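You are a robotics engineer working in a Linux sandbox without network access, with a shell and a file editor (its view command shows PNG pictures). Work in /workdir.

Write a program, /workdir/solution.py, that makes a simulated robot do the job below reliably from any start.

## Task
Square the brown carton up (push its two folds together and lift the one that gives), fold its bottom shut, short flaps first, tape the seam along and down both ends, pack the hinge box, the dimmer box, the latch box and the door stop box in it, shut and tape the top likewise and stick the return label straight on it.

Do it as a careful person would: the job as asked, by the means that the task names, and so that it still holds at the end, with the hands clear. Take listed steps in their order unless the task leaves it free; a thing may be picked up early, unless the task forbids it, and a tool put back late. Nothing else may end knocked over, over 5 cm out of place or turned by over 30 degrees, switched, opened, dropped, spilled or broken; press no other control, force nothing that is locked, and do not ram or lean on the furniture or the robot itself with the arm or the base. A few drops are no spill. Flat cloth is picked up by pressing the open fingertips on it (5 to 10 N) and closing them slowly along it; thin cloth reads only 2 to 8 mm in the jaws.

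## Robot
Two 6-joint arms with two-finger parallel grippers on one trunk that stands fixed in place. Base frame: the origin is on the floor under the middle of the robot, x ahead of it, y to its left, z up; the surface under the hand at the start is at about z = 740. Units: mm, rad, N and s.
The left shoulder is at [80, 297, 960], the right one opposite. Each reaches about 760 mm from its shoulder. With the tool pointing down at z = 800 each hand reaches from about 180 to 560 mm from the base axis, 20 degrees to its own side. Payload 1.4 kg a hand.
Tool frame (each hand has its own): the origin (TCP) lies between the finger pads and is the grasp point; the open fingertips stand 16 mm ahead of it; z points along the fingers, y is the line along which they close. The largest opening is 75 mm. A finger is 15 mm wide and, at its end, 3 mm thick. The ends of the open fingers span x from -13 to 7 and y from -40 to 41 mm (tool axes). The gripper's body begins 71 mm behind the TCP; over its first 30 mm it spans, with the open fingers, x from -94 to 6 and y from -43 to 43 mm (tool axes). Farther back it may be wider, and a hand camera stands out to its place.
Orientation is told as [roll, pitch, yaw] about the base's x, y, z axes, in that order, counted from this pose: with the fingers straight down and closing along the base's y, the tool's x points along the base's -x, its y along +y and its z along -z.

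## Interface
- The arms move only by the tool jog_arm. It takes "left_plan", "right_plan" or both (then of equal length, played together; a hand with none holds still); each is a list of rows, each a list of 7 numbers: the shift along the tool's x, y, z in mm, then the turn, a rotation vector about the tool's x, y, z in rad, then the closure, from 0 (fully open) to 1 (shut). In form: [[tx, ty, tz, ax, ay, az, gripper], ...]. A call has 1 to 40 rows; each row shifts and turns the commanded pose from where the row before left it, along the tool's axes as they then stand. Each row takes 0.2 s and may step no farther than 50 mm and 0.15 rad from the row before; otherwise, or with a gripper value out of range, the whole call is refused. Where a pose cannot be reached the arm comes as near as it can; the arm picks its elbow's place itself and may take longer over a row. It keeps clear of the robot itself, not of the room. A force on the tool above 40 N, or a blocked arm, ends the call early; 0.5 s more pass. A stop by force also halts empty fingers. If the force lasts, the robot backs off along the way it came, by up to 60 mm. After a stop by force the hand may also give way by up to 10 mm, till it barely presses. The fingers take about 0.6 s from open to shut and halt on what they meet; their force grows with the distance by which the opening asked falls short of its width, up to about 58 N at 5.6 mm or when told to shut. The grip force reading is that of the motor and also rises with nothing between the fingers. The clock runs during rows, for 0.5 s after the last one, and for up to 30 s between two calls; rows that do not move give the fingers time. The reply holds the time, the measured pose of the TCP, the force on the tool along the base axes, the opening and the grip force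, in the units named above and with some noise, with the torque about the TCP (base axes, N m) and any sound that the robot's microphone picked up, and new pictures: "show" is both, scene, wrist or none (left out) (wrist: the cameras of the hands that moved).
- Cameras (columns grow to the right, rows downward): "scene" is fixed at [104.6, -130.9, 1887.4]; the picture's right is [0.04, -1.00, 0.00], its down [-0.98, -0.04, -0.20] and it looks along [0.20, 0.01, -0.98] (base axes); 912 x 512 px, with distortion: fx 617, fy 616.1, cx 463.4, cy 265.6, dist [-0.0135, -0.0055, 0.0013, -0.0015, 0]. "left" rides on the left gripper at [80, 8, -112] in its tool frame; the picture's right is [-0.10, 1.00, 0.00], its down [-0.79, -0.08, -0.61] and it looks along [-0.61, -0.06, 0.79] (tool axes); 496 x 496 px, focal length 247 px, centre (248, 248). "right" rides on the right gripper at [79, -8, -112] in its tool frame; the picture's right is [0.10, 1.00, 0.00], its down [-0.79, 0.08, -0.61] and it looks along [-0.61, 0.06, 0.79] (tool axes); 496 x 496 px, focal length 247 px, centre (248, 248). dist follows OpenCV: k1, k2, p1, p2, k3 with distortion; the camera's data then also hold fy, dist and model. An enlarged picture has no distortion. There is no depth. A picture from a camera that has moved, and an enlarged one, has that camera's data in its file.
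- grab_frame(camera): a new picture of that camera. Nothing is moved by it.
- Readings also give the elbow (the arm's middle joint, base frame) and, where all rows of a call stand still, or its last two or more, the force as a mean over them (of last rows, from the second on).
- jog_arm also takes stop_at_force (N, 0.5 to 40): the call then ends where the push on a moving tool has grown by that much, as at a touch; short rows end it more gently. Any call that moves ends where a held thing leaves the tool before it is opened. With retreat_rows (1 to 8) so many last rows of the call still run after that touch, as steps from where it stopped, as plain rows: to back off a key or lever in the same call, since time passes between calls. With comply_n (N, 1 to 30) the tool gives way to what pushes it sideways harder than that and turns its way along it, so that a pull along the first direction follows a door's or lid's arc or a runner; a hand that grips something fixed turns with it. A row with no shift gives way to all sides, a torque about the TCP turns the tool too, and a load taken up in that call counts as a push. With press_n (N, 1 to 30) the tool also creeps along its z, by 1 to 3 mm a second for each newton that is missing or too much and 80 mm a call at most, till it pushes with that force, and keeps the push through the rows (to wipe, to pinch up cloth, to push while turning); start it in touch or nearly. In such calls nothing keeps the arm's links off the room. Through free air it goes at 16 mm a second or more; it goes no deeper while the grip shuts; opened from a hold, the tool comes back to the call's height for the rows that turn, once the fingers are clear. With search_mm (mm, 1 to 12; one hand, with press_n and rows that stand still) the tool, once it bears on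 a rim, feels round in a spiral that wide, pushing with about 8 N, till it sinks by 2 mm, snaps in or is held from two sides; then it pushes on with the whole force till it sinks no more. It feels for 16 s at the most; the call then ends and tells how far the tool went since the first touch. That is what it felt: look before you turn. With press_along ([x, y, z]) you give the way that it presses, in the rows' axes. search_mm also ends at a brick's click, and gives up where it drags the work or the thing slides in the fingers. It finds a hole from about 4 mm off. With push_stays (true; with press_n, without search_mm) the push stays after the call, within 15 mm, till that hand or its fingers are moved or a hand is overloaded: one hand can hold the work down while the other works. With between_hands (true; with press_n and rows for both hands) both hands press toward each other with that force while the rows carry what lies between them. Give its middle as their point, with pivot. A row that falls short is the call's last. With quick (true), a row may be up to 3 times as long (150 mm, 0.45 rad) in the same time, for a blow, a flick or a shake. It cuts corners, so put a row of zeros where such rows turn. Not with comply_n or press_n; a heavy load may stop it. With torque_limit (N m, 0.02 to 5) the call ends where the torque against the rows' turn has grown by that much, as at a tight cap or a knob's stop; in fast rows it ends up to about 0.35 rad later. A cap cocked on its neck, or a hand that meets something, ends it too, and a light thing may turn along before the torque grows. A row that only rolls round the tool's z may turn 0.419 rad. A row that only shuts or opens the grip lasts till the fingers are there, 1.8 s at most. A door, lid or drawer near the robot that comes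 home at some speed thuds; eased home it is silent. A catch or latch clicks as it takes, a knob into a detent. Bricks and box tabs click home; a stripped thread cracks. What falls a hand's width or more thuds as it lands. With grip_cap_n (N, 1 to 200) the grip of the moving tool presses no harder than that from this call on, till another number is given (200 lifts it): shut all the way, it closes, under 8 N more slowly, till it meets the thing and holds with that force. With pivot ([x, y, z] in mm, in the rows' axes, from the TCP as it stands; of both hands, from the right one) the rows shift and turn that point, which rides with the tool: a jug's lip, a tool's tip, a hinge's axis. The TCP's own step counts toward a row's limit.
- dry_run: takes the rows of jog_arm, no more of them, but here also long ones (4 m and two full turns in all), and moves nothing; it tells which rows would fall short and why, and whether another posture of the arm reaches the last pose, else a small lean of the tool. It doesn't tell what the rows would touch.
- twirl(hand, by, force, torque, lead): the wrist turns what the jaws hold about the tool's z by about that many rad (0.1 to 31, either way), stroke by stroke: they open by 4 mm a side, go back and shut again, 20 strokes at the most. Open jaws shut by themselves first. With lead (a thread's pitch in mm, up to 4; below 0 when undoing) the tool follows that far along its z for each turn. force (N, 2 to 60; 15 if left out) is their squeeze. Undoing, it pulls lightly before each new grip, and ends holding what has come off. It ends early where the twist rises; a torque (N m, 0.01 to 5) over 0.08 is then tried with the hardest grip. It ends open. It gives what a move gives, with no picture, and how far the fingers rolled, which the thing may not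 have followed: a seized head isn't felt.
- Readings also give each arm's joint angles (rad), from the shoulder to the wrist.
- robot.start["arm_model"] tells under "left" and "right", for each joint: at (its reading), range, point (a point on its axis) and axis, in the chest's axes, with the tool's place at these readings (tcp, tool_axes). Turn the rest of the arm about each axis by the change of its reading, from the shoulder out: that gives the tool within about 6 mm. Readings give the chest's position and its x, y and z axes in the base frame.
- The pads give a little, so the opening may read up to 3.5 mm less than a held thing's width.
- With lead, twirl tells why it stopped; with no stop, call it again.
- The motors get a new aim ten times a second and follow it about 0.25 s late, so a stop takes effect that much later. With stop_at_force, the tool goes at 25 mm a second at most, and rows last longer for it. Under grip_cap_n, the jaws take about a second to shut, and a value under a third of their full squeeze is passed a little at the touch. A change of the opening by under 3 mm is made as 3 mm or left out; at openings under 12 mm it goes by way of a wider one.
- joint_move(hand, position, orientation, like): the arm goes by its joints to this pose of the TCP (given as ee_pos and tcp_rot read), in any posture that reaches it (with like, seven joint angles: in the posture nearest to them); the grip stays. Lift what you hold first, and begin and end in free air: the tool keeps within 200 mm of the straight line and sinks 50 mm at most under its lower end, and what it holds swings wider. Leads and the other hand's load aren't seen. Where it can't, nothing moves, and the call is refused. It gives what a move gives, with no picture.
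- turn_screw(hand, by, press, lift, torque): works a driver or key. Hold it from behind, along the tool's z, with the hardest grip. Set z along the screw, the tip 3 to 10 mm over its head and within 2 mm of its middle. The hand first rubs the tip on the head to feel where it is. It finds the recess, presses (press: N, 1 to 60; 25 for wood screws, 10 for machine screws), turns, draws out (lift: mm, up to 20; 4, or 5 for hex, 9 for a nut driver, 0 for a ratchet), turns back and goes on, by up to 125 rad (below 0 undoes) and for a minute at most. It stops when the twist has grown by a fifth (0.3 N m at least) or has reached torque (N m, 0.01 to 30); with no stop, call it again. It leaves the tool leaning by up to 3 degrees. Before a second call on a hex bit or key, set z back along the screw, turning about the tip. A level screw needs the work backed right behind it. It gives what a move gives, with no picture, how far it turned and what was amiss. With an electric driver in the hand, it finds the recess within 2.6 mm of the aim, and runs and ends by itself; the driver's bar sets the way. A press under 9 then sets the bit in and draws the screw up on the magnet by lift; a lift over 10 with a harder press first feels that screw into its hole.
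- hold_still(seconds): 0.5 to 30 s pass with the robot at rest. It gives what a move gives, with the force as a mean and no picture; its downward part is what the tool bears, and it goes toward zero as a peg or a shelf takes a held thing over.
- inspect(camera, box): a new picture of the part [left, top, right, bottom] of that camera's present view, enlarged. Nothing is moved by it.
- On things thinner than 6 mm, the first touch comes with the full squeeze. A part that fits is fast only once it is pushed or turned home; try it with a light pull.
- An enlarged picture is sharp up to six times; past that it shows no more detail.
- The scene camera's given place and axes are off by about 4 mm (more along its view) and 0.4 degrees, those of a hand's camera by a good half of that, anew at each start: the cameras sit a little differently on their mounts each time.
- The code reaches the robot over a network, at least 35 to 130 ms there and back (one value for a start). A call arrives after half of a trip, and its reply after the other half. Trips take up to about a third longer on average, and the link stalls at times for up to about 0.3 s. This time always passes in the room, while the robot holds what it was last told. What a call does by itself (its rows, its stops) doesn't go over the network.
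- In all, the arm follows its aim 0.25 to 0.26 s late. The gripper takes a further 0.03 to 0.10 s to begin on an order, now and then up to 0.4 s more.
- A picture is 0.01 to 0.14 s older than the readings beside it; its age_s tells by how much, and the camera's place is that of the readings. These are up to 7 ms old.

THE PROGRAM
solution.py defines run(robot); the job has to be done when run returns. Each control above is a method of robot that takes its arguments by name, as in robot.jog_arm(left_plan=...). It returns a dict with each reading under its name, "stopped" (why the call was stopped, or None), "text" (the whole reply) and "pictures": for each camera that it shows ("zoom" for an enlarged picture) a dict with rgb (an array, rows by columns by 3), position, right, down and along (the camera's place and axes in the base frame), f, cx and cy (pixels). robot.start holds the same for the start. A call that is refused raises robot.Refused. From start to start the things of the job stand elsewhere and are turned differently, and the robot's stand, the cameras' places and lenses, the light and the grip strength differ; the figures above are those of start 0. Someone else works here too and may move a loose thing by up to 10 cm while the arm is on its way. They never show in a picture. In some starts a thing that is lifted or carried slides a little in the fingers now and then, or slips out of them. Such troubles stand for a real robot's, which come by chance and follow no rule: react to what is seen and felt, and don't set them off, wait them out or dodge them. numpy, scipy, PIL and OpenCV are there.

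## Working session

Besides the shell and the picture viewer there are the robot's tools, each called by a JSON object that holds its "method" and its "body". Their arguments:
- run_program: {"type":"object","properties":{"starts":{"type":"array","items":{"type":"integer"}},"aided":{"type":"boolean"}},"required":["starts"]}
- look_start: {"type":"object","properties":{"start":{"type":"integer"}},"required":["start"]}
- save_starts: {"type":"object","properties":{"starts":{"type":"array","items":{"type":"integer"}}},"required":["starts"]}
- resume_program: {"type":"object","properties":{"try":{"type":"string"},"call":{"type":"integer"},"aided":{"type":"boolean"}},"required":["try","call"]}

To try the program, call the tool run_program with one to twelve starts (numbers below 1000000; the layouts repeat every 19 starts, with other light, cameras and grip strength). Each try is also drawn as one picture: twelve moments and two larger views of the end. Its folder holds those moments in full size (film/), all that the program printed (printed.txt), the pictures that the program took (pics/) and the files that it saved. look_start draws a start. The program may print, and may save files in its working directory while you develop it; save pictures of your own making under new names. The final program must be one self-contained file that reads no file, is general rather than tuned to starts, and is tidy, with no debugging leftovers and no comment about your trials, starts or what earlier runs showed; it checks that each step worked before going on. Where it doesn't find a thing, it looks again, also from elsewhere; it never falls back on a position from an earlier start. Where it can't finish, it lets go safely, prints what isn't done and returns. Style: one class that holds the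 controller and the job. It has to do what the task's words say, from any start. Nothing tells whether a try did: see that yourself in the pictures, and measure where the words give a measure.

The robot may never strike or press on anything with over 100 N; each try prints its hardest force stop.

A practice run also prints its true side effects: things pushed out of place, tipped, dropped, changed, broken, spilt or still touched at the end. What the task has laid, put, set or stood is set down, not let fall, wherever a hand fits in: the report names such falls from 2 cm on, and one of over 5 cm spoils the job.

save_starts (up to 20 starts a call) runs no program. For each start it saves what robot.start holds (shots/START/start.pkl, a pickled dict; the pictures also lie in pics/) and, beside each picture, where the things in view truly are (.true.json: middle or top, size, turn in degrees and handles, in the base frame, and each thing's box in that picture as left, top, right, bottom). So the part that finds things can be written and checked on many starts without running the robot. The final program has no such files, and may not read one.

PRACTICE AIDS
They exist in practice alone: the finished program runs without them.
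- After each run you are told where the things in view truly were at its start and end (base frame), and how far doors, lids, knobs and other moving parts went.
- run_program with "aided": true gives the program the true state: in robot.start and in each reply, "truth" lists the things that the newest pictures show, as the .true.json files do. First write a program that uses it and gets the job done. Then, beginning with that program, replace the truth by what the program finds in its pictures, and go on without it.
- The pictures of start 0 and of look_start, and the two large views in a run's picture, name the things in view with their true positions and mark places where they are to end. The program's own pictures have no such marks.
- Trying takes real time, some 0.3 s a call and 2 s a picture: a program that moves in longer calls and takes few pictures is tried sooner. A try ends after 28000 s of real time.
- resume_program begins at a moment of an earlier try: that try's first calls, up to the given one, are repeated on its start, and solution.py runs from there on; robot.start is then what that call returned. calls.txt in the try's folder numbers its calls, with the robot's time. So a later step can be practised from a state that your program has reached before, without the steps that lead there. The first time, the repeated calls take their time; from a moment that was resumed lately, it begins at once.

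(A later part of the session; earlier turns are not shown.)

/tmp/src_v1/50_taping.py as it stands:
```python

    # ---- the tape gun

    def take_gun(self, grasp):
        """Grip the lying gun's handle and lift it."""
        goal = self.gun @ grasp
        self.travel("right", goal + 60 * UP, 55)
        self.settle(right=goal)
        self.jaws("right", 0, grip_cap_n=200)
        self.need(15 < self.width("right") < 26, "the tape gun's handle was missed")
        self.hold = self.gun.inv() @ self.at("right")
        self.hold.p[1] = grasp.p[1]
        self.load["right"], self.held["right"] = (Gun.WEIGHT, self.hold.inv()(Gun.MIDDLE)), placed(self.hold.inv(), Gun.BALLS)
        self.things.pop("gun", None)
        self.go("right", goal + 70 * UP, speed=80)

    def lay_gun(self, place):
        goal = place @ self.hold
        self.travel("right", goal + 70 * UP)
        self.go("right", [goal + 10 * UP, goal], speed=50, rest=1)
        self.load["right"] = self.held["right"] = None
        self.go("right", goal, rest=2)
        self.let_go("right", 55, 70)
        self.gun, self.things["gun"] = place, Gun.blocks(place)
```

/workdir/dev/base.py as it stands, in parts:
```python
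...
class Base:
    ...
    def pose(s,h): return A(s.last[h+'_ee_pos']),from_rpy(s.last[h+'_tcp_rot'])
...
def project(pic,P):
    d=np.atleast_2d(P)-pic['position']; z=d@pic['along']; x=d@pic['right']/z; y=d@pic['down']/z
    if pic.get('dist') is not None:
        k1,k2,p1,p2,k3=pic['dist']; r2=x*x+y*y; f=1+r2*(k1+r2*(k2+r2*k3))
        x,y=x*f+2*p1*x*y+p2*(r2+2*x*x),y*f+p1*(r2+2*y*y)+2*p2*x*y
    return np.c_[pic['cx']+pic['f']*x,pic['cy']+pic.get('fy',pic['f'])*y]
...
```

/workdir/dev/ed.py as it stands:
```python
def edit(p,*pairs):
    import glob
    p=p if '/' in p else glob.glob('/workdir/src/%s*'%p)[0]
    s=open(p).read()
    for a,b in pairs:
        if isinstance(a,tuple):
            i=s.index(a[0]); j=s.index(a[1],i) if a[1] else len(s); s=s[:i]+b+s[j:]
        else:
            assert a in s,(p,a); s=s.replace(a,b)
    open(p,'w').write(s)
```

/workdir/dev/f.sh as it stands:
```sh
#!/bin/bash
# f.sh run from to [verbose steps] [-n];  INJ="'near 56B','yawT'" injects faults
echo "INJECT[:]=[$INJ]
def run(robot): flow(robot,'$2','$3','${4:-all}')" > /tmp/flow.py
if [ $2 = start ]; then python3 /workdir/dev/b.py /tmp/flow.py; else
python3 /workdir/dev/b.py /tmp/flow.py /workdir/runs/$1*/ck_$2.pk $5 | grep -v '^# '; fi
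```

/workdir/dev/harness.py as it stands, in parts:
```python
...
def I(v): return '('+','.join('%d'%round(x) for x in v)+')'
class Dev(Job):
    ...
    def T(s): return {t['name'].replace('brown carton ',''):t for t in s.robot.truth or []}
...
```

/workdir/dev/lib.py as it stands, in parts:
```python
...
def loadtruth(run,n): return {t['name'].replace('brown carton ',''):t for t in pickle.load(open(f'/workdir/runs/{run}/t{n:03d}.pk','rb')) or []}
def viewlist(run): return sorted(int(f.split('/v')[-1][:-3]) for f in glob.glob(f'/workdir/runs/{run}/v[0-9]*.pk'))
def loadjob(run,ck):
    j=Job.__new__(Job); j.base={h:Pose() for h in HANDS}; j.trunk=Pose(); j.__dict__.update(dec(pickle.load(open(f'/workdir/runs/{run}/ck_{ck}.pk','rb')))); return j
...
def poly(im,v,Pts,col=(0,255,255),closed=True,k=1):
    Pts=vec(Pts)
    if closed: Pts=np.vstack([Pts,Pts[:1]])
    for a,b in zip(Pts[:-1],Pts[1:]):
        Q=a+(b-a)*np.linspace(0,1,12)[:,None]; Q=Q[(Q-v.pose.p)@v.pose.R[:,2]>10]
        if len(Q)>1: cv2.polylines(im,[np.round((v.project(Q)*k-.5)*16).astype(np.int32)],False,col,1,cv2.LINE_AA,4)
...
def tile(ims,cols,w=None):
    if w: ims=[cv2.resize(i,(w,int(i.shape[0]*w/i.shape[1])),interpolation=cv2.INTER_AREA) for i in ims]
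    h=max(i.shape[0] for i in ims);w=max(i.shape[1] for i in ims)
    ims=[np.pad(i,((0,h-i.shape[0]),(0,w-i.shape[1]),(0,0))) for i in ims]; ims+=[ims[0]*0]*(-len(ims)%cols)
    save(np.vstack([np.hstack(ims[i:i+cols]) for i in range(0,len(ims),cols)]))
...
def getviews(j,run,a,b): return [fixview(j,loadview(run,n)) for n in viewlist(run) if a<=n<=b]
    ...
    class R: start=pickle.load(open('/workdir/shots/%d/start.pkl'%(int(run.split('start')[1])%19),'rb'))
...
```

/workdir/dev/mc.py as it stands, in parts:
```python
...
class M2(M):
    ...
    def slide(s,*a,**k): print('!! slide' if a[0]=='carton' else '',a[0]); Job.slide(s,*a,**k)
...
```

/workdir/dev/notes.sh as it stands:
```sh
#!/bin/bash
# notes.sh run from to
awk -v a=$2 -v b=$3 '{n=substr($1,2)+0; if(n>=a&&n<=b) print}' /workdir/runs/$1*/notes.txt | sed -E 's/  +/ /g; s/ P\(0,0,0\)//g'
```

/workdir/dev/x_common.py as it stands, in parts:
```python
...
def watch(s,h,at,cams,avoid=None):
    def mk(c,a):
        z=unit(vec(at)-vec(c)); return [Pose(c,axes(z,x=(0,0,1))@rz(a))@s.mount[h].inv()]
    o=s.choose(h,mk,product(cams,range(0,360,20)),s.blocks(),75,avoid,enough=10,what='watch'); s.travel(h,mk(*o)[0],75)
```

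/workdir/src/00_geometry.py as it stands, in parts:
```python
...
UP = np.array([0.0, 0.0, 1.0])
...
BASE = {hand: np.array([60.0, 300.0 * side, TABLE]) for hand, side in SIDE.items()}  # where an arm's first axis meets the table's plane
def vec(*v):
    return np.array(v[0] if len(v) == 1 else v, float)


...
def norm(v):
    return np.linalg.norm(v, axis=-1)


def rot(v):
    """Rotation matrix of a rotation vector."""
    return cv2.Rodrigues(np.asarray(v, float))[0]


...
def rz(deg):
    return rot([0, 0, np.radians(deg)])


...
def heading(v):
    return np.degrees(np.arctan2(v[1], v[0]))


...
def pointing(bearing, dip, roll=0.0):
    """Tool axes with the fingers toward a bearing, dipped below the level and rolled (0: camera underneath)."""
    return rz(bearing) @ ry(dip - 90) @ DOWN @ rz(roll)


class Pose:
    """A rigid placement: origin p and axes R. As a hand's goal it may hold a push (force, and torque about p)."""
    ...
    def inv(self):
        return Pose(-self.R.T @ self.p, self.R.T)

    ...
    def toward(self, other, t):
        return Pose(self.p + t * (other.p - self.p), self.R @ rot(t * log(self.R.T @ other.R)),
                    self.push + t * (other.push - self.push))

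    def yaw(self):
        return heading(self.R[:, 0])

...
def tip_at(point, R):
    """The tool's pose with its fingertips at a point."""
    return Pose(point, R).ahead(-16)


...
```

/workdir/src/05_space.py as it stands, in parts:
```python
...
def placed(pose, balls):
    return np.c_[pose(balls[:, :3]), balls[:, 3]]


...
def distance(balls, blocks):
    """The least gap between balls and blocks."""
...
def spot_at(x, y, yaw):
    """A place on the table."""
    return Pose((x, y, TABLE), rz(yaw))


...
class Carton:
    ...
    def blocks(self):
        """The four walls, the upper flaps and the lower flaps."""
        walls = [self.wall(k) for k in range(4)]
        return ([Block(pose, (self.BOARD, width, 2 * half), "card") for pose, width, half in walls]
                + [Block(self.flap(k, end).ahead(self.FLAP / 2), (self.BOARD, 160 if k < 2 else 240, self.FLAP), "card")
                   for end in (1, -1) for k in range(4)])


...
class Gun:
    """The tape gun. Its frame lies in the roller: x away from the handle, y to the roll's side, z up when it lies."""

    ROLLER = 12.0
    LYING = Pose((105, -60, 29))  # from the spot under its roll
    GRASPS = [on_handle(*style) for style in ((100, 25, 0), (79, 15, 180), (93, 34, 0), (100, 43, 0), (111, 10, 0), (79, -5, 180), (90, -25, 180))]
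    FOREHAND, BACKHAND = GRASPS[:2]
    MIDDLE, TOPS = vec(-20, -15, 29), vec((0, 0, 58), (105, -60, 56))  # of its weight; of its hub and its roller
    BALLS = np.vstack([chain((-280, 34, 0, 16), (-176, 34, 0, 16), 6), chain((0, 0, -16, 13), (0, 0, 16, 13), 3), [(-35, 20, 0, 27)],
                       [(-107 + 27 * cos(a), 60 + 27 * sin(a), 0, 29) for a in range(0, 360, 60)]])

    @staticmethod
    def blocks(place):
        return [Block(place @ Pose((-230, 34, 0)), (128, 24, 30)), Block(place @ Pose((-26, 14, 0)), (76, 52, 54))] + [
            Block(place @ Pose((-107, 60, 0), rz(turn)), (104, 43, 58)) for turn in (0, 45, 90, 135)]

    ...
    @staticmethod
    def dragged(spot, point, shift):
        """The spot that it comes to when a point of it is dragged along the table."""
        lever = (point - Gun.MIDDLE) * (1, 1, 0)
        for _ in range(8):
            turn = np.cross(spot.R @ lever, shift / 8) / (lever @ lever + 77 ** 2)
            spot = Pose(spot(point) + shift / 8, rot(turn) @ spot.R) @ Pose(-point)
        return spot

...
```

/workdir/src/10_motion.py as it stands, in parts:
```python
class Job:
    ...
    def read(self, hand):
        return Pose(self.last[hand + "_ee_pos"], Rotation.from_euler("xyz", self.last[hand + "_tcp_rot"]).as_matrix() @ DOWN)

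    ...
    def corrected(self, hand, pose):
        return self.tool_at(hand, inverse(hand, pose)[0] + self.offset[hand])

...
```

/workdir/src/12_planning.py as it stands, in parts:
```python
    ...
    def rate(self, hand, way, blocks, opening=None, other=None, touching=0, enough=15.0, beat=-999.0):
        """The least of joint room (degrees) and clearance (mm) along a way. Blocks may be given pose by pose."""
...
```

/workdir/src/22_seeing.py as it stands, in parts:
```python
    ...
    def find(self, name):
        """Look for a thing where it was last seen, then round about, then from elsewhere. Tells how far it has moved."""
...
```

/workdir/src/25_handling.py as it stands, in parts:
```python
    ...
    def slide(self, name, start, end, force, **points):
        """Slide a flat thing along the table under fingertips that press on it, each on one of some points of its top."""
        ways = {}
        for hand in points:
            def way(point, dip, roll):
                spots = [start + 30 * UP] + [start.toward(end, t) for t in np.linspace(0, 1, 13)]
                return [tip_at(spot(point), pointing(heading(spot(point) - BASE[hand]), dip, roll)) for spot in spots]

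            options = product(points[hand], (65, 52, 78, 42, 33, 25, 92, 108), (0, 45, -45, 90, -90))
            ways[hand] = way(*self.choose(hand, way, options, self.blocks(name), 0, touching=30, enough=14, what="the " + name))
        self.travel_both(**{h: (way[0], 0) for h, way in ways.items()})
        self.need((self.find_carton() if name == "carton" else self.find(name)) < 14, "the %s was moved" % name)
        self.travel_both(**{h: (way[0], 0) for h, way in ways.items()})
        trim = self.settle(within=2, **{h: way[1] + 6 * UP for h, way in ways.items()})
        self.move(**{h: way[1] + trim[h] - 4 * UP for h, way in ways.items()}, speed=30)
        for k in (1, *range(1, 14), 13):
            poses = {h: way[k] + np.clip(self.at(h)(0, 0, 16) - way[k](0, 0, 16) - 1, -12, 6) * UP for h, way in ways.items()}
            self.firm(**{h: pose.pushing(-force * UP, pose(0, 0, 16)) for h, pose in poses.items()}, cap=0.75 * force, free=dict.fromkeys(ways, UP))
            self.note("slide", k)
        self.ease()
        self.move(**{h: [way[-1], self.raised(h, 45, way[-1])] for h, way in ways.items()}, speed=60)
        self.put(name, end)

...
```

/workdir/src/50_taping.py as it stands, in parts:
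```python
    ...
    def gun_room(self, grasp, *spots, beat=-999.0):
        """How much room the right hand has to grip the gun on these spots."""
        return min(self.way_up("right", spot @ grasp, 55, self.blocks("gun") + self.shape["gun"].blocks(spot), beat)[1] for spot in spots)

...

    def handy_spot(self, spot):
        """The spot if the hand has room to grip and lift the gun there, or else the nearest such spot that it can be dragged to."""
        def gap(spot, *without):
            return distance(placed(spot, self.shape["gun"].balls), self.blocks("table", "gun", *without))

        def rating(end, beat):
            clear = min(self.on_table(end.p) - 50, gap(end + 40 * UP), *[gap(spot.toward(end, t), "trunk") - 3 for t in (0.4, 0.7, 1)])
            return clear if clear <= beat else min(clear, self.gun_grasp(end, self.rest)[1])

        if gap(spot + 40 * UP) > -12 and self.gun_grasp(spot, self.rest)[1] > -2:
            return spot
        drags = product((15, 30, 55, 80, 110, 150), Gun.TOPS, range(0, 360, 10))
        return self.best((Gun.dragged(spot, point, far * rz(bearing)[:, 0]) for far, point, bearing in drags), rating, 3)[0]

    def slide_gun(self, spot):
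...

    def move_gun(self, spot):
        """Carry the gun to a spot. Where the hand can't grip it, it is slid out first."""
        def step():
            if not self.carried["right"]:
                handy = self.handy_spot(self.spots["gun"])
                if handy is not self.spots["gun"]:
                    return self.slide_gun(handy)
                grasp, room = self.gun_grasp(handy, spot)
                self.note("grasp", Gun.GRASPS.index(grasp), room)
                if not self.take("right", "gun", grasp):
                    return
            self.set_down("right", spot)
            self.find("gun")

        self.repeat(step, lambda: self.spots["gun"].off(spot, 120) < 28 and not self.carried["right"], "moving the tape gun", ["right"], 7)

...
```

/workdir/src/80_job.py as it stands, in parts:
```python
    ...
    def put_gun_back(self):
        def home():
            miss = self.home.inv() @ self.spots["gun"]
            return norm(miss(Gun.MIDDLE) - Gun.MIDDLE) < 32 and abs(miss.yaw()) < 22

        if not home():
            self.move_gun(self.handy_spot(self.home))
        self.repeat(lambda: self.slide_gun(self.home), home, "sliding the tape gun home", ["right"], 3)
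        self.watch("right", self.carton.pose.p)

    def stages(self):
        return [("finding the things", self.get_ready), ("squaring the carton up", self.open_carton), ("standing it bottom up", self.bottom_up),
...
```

{"method": "resume_program", "body": {"try": "108_start1025", "call": 924, "aided": true}}

```text
start 1025: the program ran to its end; ended at 1391 s after 85 calls; force stops 0; side effects: none; picture: runs/111_start1025/film.png
truly, at the start (base frame, mm): brown carton middle [276.0, -171.0, 742.0], turned -133.0 degrees; hinge box middle [347.0, 65.0, 754.0], turned -134.0 degrees; brown carton inside top [243.0, -140.0, 828.0], turned -133.0 degrees; dimmer box middle [461.0, -278.0, 759.0], turned -146.0 degrees; latch box middle [417.0, 6.0, 756.0], turned -101.0 degrees; door stop box middle [578.0, -145.0, 757.0], turned 43.0 degrees; return label middle [-12.0, -621.0, 815.0], turned -133.0 degrees; brown carton back top flap middle [228.0, -359.0, 752.0], turned to 0.0 degrees (shut 90.0, open 0.0); brown carton front top flap middle [344.0, -235.0, 742.0], turned to 0.0 degrees (shut 90.0, open 0.0); brown carton left top flap middle [365.0, -207.0, 749.0], turned to 0.0 degrees (shut 90.0, open 0.0); brown carton back wall middle [159.0, -295.0, 752.0], turned to 178.0 degrees (shut 90.0, open 0.0); brown carton left wall middle [300.0, -145.0, 749.0], turned to 2.0 degrees (shut 90.0, open 0.0); leaflet middle [475.0, -476.0, 873.0], turned -133.0 degrees; brown carton back bottom flap middle [91.0, -230.0, 752.0], turned to 0.0 degrees (shut 90.0, open 0.0); brown carton front bottom flap middle [208.0, -107.0, 742.0], turned to 0.0 degrees (shut 90.0, open 0.0); brown carton left bottom flap middle [235.0, -84.0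, 749.0], turned to 0.0 degrees (shut 90.0, open 0.0)
truly, at the end (base frame, mm): brown carton middle [496.0, 81.0, 792.0], turned -29.0 degrees; hinge box middle [387.0, -5.0, 761.0], turned -33.0 degrees; brown carton inside top [454.0, 5.0, 748.0], turned -29.0 degrees; latch box middle [487.0, -51.0, 763.0], turned 151.0 degrees; door stop box middle [513.0, 14.0, 764.0], turned -31.0 degrees; return label middle [-12.0, -621.0, 815.0], turned -133.0 degrees; brown carton back top flap middle [435.0, -34.0, 843.0], turned to 90.2 degrees (shut 90.0, open 0.0); brown carton back wall middle [414.0, -72.0, 792.0], turned to 90.8 degrees (shut 90.0, open 0.0); brown carton left wall middle [348.0, 64.0, 792.0], turned to 89.2 degrees (shut 90.0, open 0.0); brown carton left top flap middle [387.0, 43.0, 839.0], turned to 90.0 degrees (shut 90.0, open 0.0); brown carton right top flap middle [524.0, -34.0, 839.0], turned to 90.0 degrees (shut 90.0, open 0.0); leaflet middle [475.0, -476.0, 873.0], turned -133.0 degrees; brown carton front top flap middle [475.0, 43.0, 843.0], turned to 90.3 degrees (shut 90.0, open 0.0); brown carton right wall middle [562.0, -54.0, 792.0], turned to 89.2 degrees (shut 90.0, open 0.0)
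truly, parts that move: brown carton back top flap turns from 90 (shut) to 0 (open) degrees: 0 at the start, -16.6 to 90.3 on the way, 90.2 at the end; brown carton front top flap turns from 90 (shut) to 0 (open) degrees: 0 at the start, -17.8 to 90.3 on the way, 90.3 at the end; brown carton left top flap turns from 90 (shut) to 0 (open) degrees: 0 at the start, -0.3 to 127.9 on the way, 90 at the end; brown carton back wall turns from 90 (shut) to 0 (open) degrees: 178 at the start, 45 to 178 on the way, 90.8 at the end; brown carton left wall turns from 90 (shut) to 0 (open) degrees: 2 at the start, 2 to 135 on the way, 89.2 at the end; brown carton back bottom flap turns from 90 (shut) to 0 (open) degrees: 0 at the start, -16.7 to 90.3 on the way, 90 at the end; brown carton front bottom flap turns from 90 (shut) to 0 (open) degrees: 0 at the start, -22.9 to 90.3 on the way, 90 at the end; brown carton left bottom flap turns from 90 (shut) to 0 (open) degrees: 0 at the start, -0.5 to 141.4 on the way, 89.7 at the end
!! grasp 4 5
  search #977 gun False sc-15 
  search #977 gun False sc-7 
  gun moved 61.0 #980
  gun moved 19.0 #1007
DONE home #1009
```

```bash
cd /workdir && cat > dev/gt.py <<'E'
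exec(open('/workdir/dev/lib.py').read())
for r in sys.argv[1:]:
  last=None; print(r,end=': ')
  for n in viewlist(r):
    try: T=loadtruth(r,n).get('red tape gun')
    except Exception: continue
    if T and (T['centre'],T['yaw'])!=last and T['centre'][2]<775 and T['centre'][0]<200: print(n,I([*T['centre'][:2],T['yaw']]),end=' '); last=(T['centre'],T['yaw'])
  print()
E
python3 dev/gt.py 111_start1025; dev/notes.sh 111_start1025 950 1010 | sed 's/|l [^|]*//' | grep -v 'slide \([4-9]\|1[012]\)' | cut -c1-90; grep -E '^#(956|957|958|959|960|965|970|986|987|988|995|1000) ' runs/111_start1025/log.txt | grep -o -E '^#[0-9]+|right_(ee_pos|tcp_rot|force): \[[^]]*\]' | tr '\n' ' ' | sed 's/#/\n#/g'
```

```text
111_start1025: 948 (64,-505,-21) 975 (68,-512,-25) 1005 (37,-480,-47) 
#950 search gun 0 [ 83.1 -513.5 -23.9 -0. ] 73.5 |r e(-1,0,4) w45
#954 search gun 0 [ 84.3 -513.3 -23.2 0. ] 67.8 |r e(-5,2,3) w0
#958 slide 1 |r e(-7,17,-7) P(0,0,-6) w0
#959 slide 1 |r e(-4,3,1) P(2,-3,-6) w0
#960 slide 2 |r e(2,-3,3) P(2,-3,-6) w0
#961 slide 3 |r e(2,-4,3) P(2,-3,-6) w0
#971 slide 13 |r e(0,2,0) P(1,-2,-6) w0
#972 slide 13 |r e(0,0,1) P(1,-3,-6) w0
#977 search gun 0 [ 10.1 -477. -45.2 -0. ] -15.1 |r e(-3,0,4) w75
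#977 search gun 0 [ -8.5 -469.7 128. -0.4] -7.9 |r e(-3,0,4) w75
#980 search gun 160 [ 86.8 -520. -27.8 0. ] 71.4 |r e(-3,0,4) w75
#984 search gun 0 [ 86.3 -523.1 -27.1 -0. ] 65.4 |r e(-3,-1,8) w0
#988 slide 1 |r e(-7,14,-6) P(0,0,-6) w0
#989 slide 1 |r e(-2,5,0) P(2,-2,-6) w0
#990 slide 2 |r e(1,-2,2) P(2,-3,-6) w0
#991 slide 3 |r e(3,-3,2) P(2,-3,-6) w0
#1001 slide 13 |r e(0,0,1) P(1,-2,-6) w0
#1002 slide 13 |r e(0,0,1) P(1,-2,-6) w0
#1007 search gun 0 [ 51.2 -501.9 -49.9 0. ] 55.8 |r e(-3,1,3) w75
#1008 STAGE home |r e(-5,-1,3) w75 Bbf=90 Btf=90 ftf=90 lbf=89 ltf=90 lw=89 rtf=90 (496,81

#956 right_ee_pos: [165.3, -612.5, 832.9] right_tcp_rot: [0.34, -0.375, -2.026] right_force: [-0.3, 0.6, 1.0] 
#957 right_ee_pos: [165.7, -613.6, 825.7] right_tcp_rot: [0.344, -0.379, -2.028] right_force: [-1.2, 1.4, 3.1] 
#958 right_ee_pos: [157.8, -597.2, 817.4] right_tcp_rot: [0.293, -0.333, -2.011] right_force: [0.3, 0.8, 0.6] 
#959 right_ee_pos: [161.0, -610.4, 818.1] right_tcp_rot: [0.337, -0.372, -2.032] right_force: [0.5, -2.8, 2.0] 
#960 right_ee_pos: [159.9, -615.5, 820.3] right_tcp_rot: [0.361, -0.379, -2.049] right_force: [0.4, -0.2, -2.3] 
#965 right_ee_pos: [124.0, -613.5, 822.9] right_tcp_rot: [0.344, -0.373, -2.145] right_force: [0.6, -2.7, -1.0] 
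#970 right_ee_pos: [90.5, -610.6, 825.2] right_tcp_rot: [0.348, -0.377, -2.253] right_force: [2.0, -1.5, 0.0] 
#986 right_ee_pos: [162.1, -623.0, 832.5] right_tcp_rot: [0.34, -0.374, -2.049] right_force: [0.1, 1.4, 1.3] 
#987 right_ee_pos: [162.0, -624.8, 825.2] right_tcp_rot: [0.344, -0.377, -2.049] right_force: [0.4, -1.3, 2.4] 
#988 right_ee_pos: [155.3, -610.9, 817.6] right_tcp_rot: [0.293, -0.339, -2.037] right_force: [1.0, -0.1, 1.1] 
#995 right_ee_pos: [123.0, -618.1, 820.4] right_tcp_rot: [0.347, -0.368, -2.156] right_force: [1.8, -3.5, 0.5] 
#1000 right_ee_pos: [89.6, -611.1, 820.3] right_tcp_rot: [0.347, -0.374, -2.255] right_force: [0.8, -2.6, 0.4] 
```

```bash
cd /workdir && sed -i 's/(105, -60, 56))/(105, -60, 54))/' src/05_space.py && sed -i 's/way\[1\] + trim\[h\] - 4 \* UP/way[1] + trim[h] - 9 * UP/' src/25_handling.py && dev/f.sh 108_start1025 taped1 home none -n
```

```text
resume at call 924
```

{"method": "resume_program", "body": {"try": "108_start1025", "call": 924, "aided": true}}

```text
start 1025: the program ran to its end; ended at 1416 s after 104 calls; force stops 0; side effects: none; picture: runs/112_start1025/film.png
truly, at the start (base frame, mm): brown carton middle [276.0, -171.0, 742.0], turned -133.0 degrees; hinge box middle [347.0, 65.0, 754.0], turned -134.0 degrees; brown carton inside top [243.0, -140.0, 828.0], turned -133.0 degrees; dimmer box middle [461.0, -278.0, 759.0], turned -146.0 degrees; latch box middle [417.0, 6.0, 756.0], turned -101.0 degrees; door stop box middle [578.0, -145.0, 757.0], turned 43.0 degrees; return label middle [-12.0, -621.0, 815.0], turned -133.0 degrees; brown carton back top flap middle [228.0, -359.0, 752.0], turned to 0.0 degrees (shut 90.0, open 0.0); brown carton front top flap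 middle [344.0, -235.0, 742.0], turned to 0.0 degrees (shut 90.0, open 0.0); brown carton left top flap middle [365.0, -207.0, 749.0], turned to 0.0 degrees (shut 90.0, open 0.0); brown carton back wall middle [159.0, -295.0, 752.0], turned to 178.0 degrees (shut 90.0, open 0.0); brown carton left wall middle [300.0, -145.0, 749.0], turned to 2.0 degrees (shut 90.0, open 0.0); leaflet middle [475.0, -476.0, 873.0], turned -133.0 degrees; brown carton back bottom flap middle [91.0, -230.0, 752.0], turned to 0.0 degrees (shut 90.0, open 0.0); brown carton front bottom flap middle [208.0, -107.0, 742.0], turned to 0.0 degrees (shut 90.0, open 0.0); brown carton left bottom flap middle [235.0, -84.0, 749.0], turned to 0.0 degrees (shut 90.0, open 0.0)
truly, at the end (base frame, mm): brown carton middle [496.0, 81.0, 792.0], turned -29.0 degrees; return label middle [-12.0, -621.0, 815.0], turned -133.0 degrees; red tape gun middle [71.0, -498.0, 769.0], turned 4.0 degrees; leaflet middle [475.0, -476.0, 873.0], turned -133.0 degrees; brown carton left wall middle [348.0, 64.0, 792.0], turned to 89.2 degrees (shut 90.0, open 0.0); brown carton left top flap middle [387.0, 43.0, 839.0], turned to 90.0 degrees (shut 90.0, open 0.0); label feeder middle [7.0, -639.0, 777.0], turned -133.0 degrees; brown carton front top flap middle [475.0, 43.0, 843.0], turned to 90.3 degrees (shut 90.0, open 0.0); brown carton back top flap middle [435.0, -34.0, 843.0], turned to 90.2 degrees (shut 90.0, open 0.0); brown carton right top flap middle [524.0, -34.0, 839.0], turned to 90.0 degrees (shut 90.0, open 0.0); brown carton back wall middle [414.0, -72.0, 792.0], turned to 90.8 degrees (shut 90.0, open 0.0)
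truly, parts that move: brown carton back top flap turns from 90 (shut) to 0 (open) degrees: 0 at the start, 0 to 90.2 on the way, 90.2 at the end; brown carton front top flap turns from 90 (shut) to 0 (open) degrees: 0 at the start, 0 to 90.3 on the way, 90.3 at the end; brown carton left top flap turns from 90 (shut) to 0 (open) degrees: 0 at the start, 0 to 90 on the way, 90 at the end; brown carton back wall turns from 90 (shut) to 0 (open) degrees: 178 at the start, 90.8 to 178 on the way, 90.8 at the end; brown carton left wall turns from 90 (shut) to 0 (open) degrees: 2 at the start, 2 to 89.2 on the way, 89.2 at the end; brown carton back bottom flap turns from 90 (shut) to 0 (open) degrees: 0 at the start, 0 to 0 on the way, 0 at the end; brown carton front bottom flap turns from 90 (shut) to 0 (open) degrees: 0 at the start, 0 to 0 on the way, 0 at the end; brown carton left bottom flap turns from 90 (shut) to 0 (open) degrees: 0 at the start, 0 to 89.7 on the way, 89.7 at the end
!! grasp 4 5
  gun moved 63.4 #976
  gun moved 73.6 #1002
  gun moved 86.2 #1028
FAILED in home #1028 Failed('sliding the tape gun home did not succeed') [('repeat', 1447)]
```

```bash
cd /workdir && python3 dev/gt.py 112_start1025; dev/notes.sh 112_start1025 950 1010 | sed 's/|l [^|]*//' | grep -v 'slide \([4-9]\|1[012]\)' | cut -c1-90; grep -E '^#(956|957|958|959|960|965|970) ' runs/112_start1025/log.txt | grep -o -E '^#[0-9]+|right_(ee_pos|force): \[[^]]*\]' | tr '\n' ' ' | sed 's/#/\n#/g'
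```

```text
112_start1025: 948 (63,-504,-21) 974 (65,-502,-13) 1000 (68,-500,-5) 1026 (71,-498,4) 
#950 search gun 0 [ 81.7 -512.2 -23.8 -0. ] 73.5 |r e(-1,0,3) w45
#953 search gun 0 [ 82.5 -513.1 -24. 0. ] 68.9 |r e(-2,1,5) w0
#957 slide 1 |r e(-8,19,-9) P(0,0,-6) w0
#958 slide 1 |r e(1,-4,2) P(1,-3,-6) w0
#959 slide 2 |r e(0,2,-2) P(1,-3,-6) w0
#960 slide 3 |r e(0,-1,0) P(1,-3,-6) w0
#970 slide 13 |r e(0,1,-1) P(0,-3,-6) w0
#971 slide 13 |r e(0,0,0) P(0,-3,-6) w0
#976 search gun 0 [ 85.5 -502.3 -15.7 0. ] 70.1 |r e(-3,1,2) w75
#979 search gun 0 [ 85.4 -506.6 -16. 0. ] 69.2 |r e(-3,-1,5) w0
#983 slide 1 |r e(-10,19,-9) P(0,0,-6) w0
#984 slide 1 |r e(3,-5,3) P(1,-4,-6) w0
#985 slide 2 |r e(1,2,-2) P(1,-3,-6) w0
#986 slide 3 |r e(1,-1,1) P(1,-3,-6) w0
#996 slide 13 |r e(0,0,0) P(0,-3,-6) w0
#997 slide 13 |r e(1,0,0) P(0,-3,-6) w0
#1002 search gun 0 [ 88.1 -495.9 -7.3 0. ] 70.1 |r e(-3,2,3) w75
#1005 search gun 0 [ 88.6 -499.9 -8.4 0. ] 69.9 |r e(-2,-1,5) w0
#1009 slide 1 |r e(-11,15,-8) P(0,0,-6) w0
#1010 slide 1 |r e(3,-4,2) P(1,-3,-6) w0

#956 right_ee_pos: [166.9, -617.1, 818.8] right_force: [-0.2, -0.4, 1.7] 
#957 right_ee_pos: [158.7, -595.3, 808.0] right_force: [1.2, -3.4, -2.6] 
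#958 right_ee_pos: [168.1, -615.9, 813.4] right_force: [0.9, -2.5, 2.1] 
#959 right_ee_pos: [160.8, -610.7, 810.5] right_force: [-1.1, 2.9, -0.2] 
#960 right_ee_pos: [154.2, -614.4, 811.3] right_force: [1.6, -1.5, -1.1] 
#965 right_ee_pos: [121.8, -610.8, 811.1] right_force: [0.9, -0.7, -0.9] 
#970 right_ee_pos: [86.2, -610.3, 813.2] right_force: [0.3, 2.8, -0.6] 
```

```bash
cd /workdir && cat > /tmp/g.py <<'E'
exec(open('/workdir/dev/lib.py').read())
run='112_start1025'; j=loadjob('108_start1025','taped1')
V=[v for v in getviews(j,run,951,953)+getviews(j,run,977,979) if v.name!='left']; ims=[]
for v in V:
    t=spot_at(82.5,-513.1,-24) if v.call<960 else spot_at(85.4,-506.6,-16)
    tool=j.corrected('right',v.hands['right'][0]); k=1400/v.rgb.shape[0]; im=cv2.resize(v.rgb,None,fx=k,fy=k); im=np.uint8(255*(im/255.)**.6)
    top=t(Gun.TOPS[1]); poly(im,v,[top+12*rz(a)[:,0] for a in range(0,360,20)],k=k)
    for x in (-13,0,7): cv2.circle(im,tuple(np.int32(v.project(tool(x,0,16))*k).tolist()),4,(255,0,0),-1)
    c=v.project(top+15*UP)*k; r=70*v.f[0]*k/norm(v.pose.p-top)
    ims.append(cv2.resize(cv2.getRectSubPix(im,(int(2*r),)*2,tuple(map(float,c))),(350,350)))
    print(I(top),I(tool(0,0,16)),np.round(tool.R.T,2).tolist())
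tile(ims,4)
E
python3 /tmp/g.py; grep -n -A6 "^def tip_at" src/*.py; grep -n -B1 -A12 "^def arm_balls" src/05_space.py
```

```text
(154,-611,794) (152,-608,829) [[-0.86, 0.41, -0.3], [0.49, 0.82, -0.3], [0.12, -0.4, -0.91]]
(170,-593,794) (167,-589,829) [[-0.89, 0.35, -0.3], [0.43, 0.85, -0.3], [0.15, -0.4, -0.91]]
src/00_geometry.py:133:def tip_at(point, R):
src/00_geometry.py-134-    """The tool's pose with its fingertips at a point."""
src/00_geometry.py-135-    return Pose(point, R).ahead(-16)
src/00_geometry.py-136-
src/00_geometry.py-137-
src/00_geometry.py-138-def forward(hand, q):
src/00_geometry.py-139-    """The tool's pose at these joint angles."""
36-
37:def arm_balls(hand, q, opening, held=None):
38-    """Balls that cover the fingers, the hand, the arm and what it holds."""
39-    tool = forward(hand, q)
40-    finger = FINGER + (0, opening / 2, 0, 0)
41-    out, up = vec(np.cos(q[0]), -SIDE[hand] * np.sin(q[0]), 0), vec(0, 0, 1)
42-    fore = q[1] + q[2] - np.pi / 2
43-    along, over = [(out * np.cos(a) - up * np.sin(a)) for a in (fore + q[3], fore + q[3] - np.pi / 2)]
44-    shoulder = vec(60, 300 * SIDE[hand], 960) + 20 * out
45-    elbow = shoulder + 264 * (out * np.sin(q[1]) + up * np.cos(q[1]))
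46-    wrist = tool(-44, 0, -166.25)
47-    joint = wrist - 74 * along
48-    return np.vstack([placed(tool, np.vstack([finger, finger * (1, -1, 1, 1), PALM] + ([] if held is None else [held]))),
49-                      [np.r_[wrist + 50 * over, 42], np.r_[wrist - 40 * along + 35 * over, 32]],
```

View /tmp/m.png

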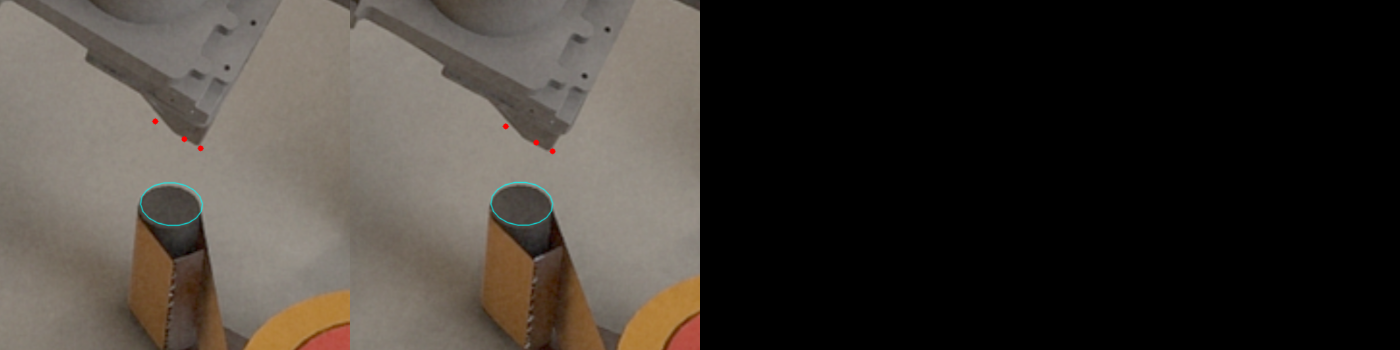

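```bash
cd /workdir && grep -n "^TRUNK" -A2 src/*.py | cut -c1-220; grep -n -A4 "^def on_handle" src/05_space.py; cat > /tmp/g.py <<'E'
exec(open('/workdir/dev/lib.py').read())
j=loadjob('108_start1025','taped1'); j.note=lambda *a:0; H=j.home; M=vec(-36,-10,29)
def gap(spot,*w): return distance(placed(spot, j.shape["gun"].balls), j.blocks("table", "gun", *w))
print('home gap',gap(H),gap(H+40*UP))
for dy in (10,15,20,24):
  for r in (20,30,38,46):
    best=(-99,)
    for b in range(0,360,20):
        R=rz(dy)@H.R; s=Pose(H(M)+r*rz(b)[:,0]-R@M,R)
        if gap(s,'trunk')<3: continue
        g,room=j.best(Gun.GRASPS, lambda grasp, beat: j.gun_room(grasp, s, beat=max(beat,best[0], -20)), 30)
        if room>best[0]: best=(room,b,Gun.GRASPS.index(g),gap(s),gap(s+40*UP))
    print(dy,r,I(best),end=' | ')
  print()
start=spot_at(83,-513,-24)
for name,(a,b) in dict(home=(start,H),out=(H,start)).items():
  point=Gun.TOPS[0]; end=Gun.dragged(a,point,b(point)-a(point)); print(name,I(end.p),I([end.yaw()]),I(end(M)-b(M)))
  def way(dip,roll): return [tip_at(s(point), pointing(heading(s(point) - BASE['right']), dip, roll)) for s in [a+30*UP]+[a.toward(end,t) for t in np.linspace(0,1,5)]]
  for dip in (25,33,42,52,65,78,92,108,120): print(dip,[int(j.rate('right',way(dip,r),j.blocks('gun'),0,None,30)) for r in (0,45,-45,90,-90,135,-135,180)],end=' ')
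  print()
E
python3 /tmp/g.py
```

```text
src/05_space.py:29:TRUNK = [((45, 0, 830), (262, 870, 60)), ((10, 0, 910), (160, 380, 100)), ((-50, 0, 1400), (70, 70, 1000)),
src/05_space.py-30-         ((60, 300, 925), (90, 80, 130)), ((60, -300, 925), (90, 80, 130))]
src/05_space.py-31-
127:def on_handle(back, tilt, roll):
128-    """A pose of the tool across the tape gun's handle, from the spot under its roll."""
129-    return Pose((-back, -26, 26), ry(-tilt) @ rz(roll) @ DOWN)
130-
131-
home gap 10.402883645494626 -24.999983470388543
10 20 (-20,260,4,16,-8) | 10 30 (-10,260,4,12,2) | 10 38 (-2,260,4,5,5) | 10 46 (1,280,0,10,7) | 
15 20 (-14,260,4,18,2) | 15 30 (-4,260,4,14,12) | 15 38 (2,280,4,17,13) | 15 46 (5,280,2,12,12) | 
20 20 (-7,260,4,16,3) | 20 30 (3,260,4,16,13) | 20 38 (7,280,0,19,19) | 20 46 (5,220,6,4,4) | 
24 20 (-1,260,4,14,1) | 24 30 (6,260,4,18,11) | 24 38 (8,260,1,11,11) | 24 46 (10,220,5,5,5) | 
home (41,-488,740) (-16) (-5,-17,0)
25 [-97, -104, -109, -141, -139, -140, -137, -132] 33 [-68, -65, -88, -98, -101, -131, -130, -126] 42 [-47, -39, -39, -56, -58, -78, -78, -102] 52 [-31, -20, -20, -28, -29, -49, -49, -74] 65 [-14, -5, -5, -9, -9, -39, -39, -61] 78 [8, 7, 9, 3, 3, -24, -24, -64] 92 [15, 15, 15, 15, 15, -9, -9, -63] 108 [11, 13, 15, 15, 15, -11, -11, -63] 120 [-10, -2, 15, 15, 15, -12, -12, -63] 
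out (83,-513,740) (-48) (5,15,0)
25 [-97, -104, -109, -141, -139, -140, -137, -132] 33 [-68, -65, -88, -98, -101, -131, -130, -126] 42 [-47, -39, -39, -56, -58, -78, -78, -102] 52 [-31, -20, -20, -28, -29, -49, -49, -74] 65 [-14, -5, -5, -9, -9, -39, -39, -61] 78 [8, 7, 9, 3, 3, -24, -24, -63] 92 [15, 15, 15, 15, 15, -9, -9, -63] 108 [11, 13, 15, 15, 15, -10, -11, -63] 120 [-10, -2, 15, 15, 15, -12, -12, -63] 
```

```bash
cd /workdir && cat > /tmp/g.py <<'E'
exec(open('/workdir/dev/lib.py').read())
j=loadjob(sys.argv[1],'sq'); j.note=lambda *a:0; H=j.spots['gun']; j.rest=spot_at(340,-320,40)
def gap(spot,*w): return distance(placed(spot, j.shape["gun"].balls), j.blocks("table", "gun", *w))
for point in vec([(0,0,58),(-30,-30,53)]):
  print(sys.argv[1],point)
  for far in (40,55,70,85,110):
    out=[]
    for b in range(250,350,10):
        end=Gun.dragged(H,point,far*rz(b)[:,0]); clear=min(gap(end+40*UP),*[gap(H.toward(end,t),'trunk')-3 for t in (.4,.7,1)])
        if clear<-12: continue
        g,room=j.best(Gun.GRASPS, lambda grasp, beat: j.gun_room(grasp, end,j.rest, beat=max(beat, -10)), 30)
        if room<-4: continue
        def way(dip,roll): return [tip_at(s(point), pointing(heading(s(point) - BASE['right']), dip, roll)) for s in [H+30*UP]+[H.toward(end,t) for t in np.linspace(0,1,3)]]
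        reach=max(j.rate('right',way(d,r),j.blocks('gun'),0,None,30) for d in (65,78,92,108) for r in (0,45,-45))
        out.append('%d: yaw%d clr%d room%d/g%d reach%d'%(b,end.yaw(),clear,room,Gun.GRASPS.index(g),reach))
    print('  ',far,'; '.join(out))
E
(python3 /tmp/g.py 108_start1025 > /tmp/a.txt & python3 /tmp/g.py 108_start1006 > /tmp/b.txt; wait); cat /tmp/a.txt /tmp/b.txt
```

```text
108_start1025 [ 0.  0. 58.]
   40 
   55 
   70 
   85 
   110 
108_start1025 [-30. -30.  53.]
   40 
   55 270: yaw-35 clr-6 room0/g2 reach10; 280: yaw-34 clr0 room0/g2 reach10; 290: yaw-34 clr8 room4/g0 reach15; 300: yaw-35 clr3 room0/g0 reach15; 310: yaw-35 clr-3 room-2/g4 reach15
   70 280: yaw-32 clr-7 room0/g3 reach10; 290: yaw-32 clr3 room0/g3 reach13; 300: yaw-32 clr14 room5/g3 reach15; 310: yaw-33 clr8 room2/g2 reach15
   85 310: yaw-30 clr-4 room0/g0 reach15; 320: yaw-32 clr-10 room-3/g3 reach15
   110 
108_start1006 [ 0.  0. 58.]
   40 
   55 
   70 
   85 
   110 
108_start1006 [-30. -30.  53.]
   40 
   55 270: yaw-35 clr-7 room0/g2 reach10; 280: yaw-35 clr0 room0/g2 reach10; 290: yaw-35 clr7 room3/g0 reach15; 300: yaw-35 clr2 room0/g0 reach15; 310: yaw-35 clr-4 room-3/g4 reach15
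   70 280: yaw-32 clr-7 room1/g1 reach10; 290: yaw-32 clr3 room0/g3 reach12; 300: yaw-33 clr14 room4/g3 reach15; 310: yaw-33 clr11 room2/g2 reach15
   85 300: yaw-30 clr7 room-3/g3 reach15; 310: yaw-31 clr-2 room1/g2 reach15; 320: yaw-32 clr-7 room-3/g3 reach15
   110 
```

```bash
cd /workdir && python3 - <<'E'
exec(open('/workdir/dev/ed.py').read())
edit('05',('''    MIDDLE, TOPS = vec(-20, -15, 29), vec((0, 0, 58), (105, -60, 54))  # of its weight; of its hub and its roller
''','''    MIDDLE, TOP = vec(-20, -15, 29), vec(-27, -27, 53)  # of its weight; of its roll, where a fingertip drags it
'''),(('    def dragged(spot, point, shift):','        return spot\n\n    @staticmethod\n    def upright'),
'''    def dragged(spot, shift):
        """The spot that it comes to when it is dragged along the table."""
        lever = (Gun.TOP - Gun.MIDDLE) * (1, 1, 0)
        for _ in range(8):
            turn = np.cross(spot.R @ lever, shift / 8) / (lever @ lever + 77 ** 2)
            spot = Pose(spot(Gun.TOP) + shift / 8, rot(turn) @ spot.R) @ Pose(-Gun.TOP)
'''))
edit('50',(('    def handy_spot(self, spot):','        def gap(spot'),
'''    def handy_spot(self, spot, others):
        """The spot if the hand has room to grip and lift the gun there, or else the first such among others near it."""
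'''),(('        drags = product((15, 30','    def move_gun'),
'''        return self.best(others, rating, 3)[0]

'''),(('                handy = self.handy_spot(self.spots["gun"])','                grasp, room = '),
'''                here, drags = self.spots["gun"], product((15, 30, 45, 60, 75, 100, 140), range(0, 360, 10))
                handy = self.handy_spot(here, (Gun.dragged(here, far * rz(bearing)[:, 0]) for far, bearing in drags))
                if handy is not here:
                    self.slide("gun", here, handy, 8, right=[Gun.TOP])
                    self.watch("right", handy.p)
                    return self.find("gun")
'''))
edit('80',(('        def home():','        self.watch("right", self.carton.pose.p)\n\n    def stages'),
'''        """Lay the gun where it was, or as near to that as the hand has room."""
        miss = self.home.inv() @ self.spots["gun"]
        near = (self.home @ Pose(Gun.MIDDLE + far * rz(bearing)[:, 0], rz(turn * far)) @ Pose(-Gun.MIDDLE)
                for far, turn, bearing in product((12, 22, 30, 35), (0, 0.62, -0.62), range(0, 360, 15)))
        if norm(miss(Gun.MIDDLE) - Gun.MIDDLE) > 36 or abs(miss.yaw()) > 23:
            self.move_gun(self.handy_spot(self.home, near))
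'''))
E
grep -n "TOPS\|slide_gun\|handy_spot" src/*.py dev/mock*.py dev/mc.py dev/x_*.py dev/harness.py | cut -c1-140; sed -n '/def move_gun/,/def gun_rest/p' src/50_taping.py; dev/f.sh 0 start label none
```

```text
src/50_taping.py:11:    def handy_spot(self, spot, others):
src/50_taping.py:29:                handy = self.handy_spot(here, (Gun.dragged(here, far * rz(bearing)[:, 0]) for far, bearing in drags))
src/80_job.py:68:            self.move_gun(self.handy_spot(self.home, near))
    def move_gun(self, spot):
        """Carry the gun to a spot. Where the hand can't grip it, it is slid out first."""
        def step():
            if not self.carried["right"]:
                here, drags = self.spots["gun"], product((15, 30, 45, 60, 75, 100, 140), range(0, 360, 10))
                handy = self.handy_spot(here, (Gun.dragged(here, far * rz(bearing)[:, 0]) for far, bearing in drags))
                if handy is not here:
                    self.slide("gun", here, handy, 8, right=[Gun.TOP])
                    self.watch("right", handy.p)
                    return self.find("gun")
                grasp, room = self.gun_grasp(handy, spot)
                self.note("grasp", Gun.GRASPS.index(grasp), room)
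                if not self.take("right", "gun", grasp):
                    return
            self.set_down("right", spot)
            self.find("gun")

        self.repeat(step, lambda: self.spots["gun"].off(spot, 120) < 28 and not self.carried["right"], "moving the tape gun", ["right"], 7)

    def gun_rest(self):
```

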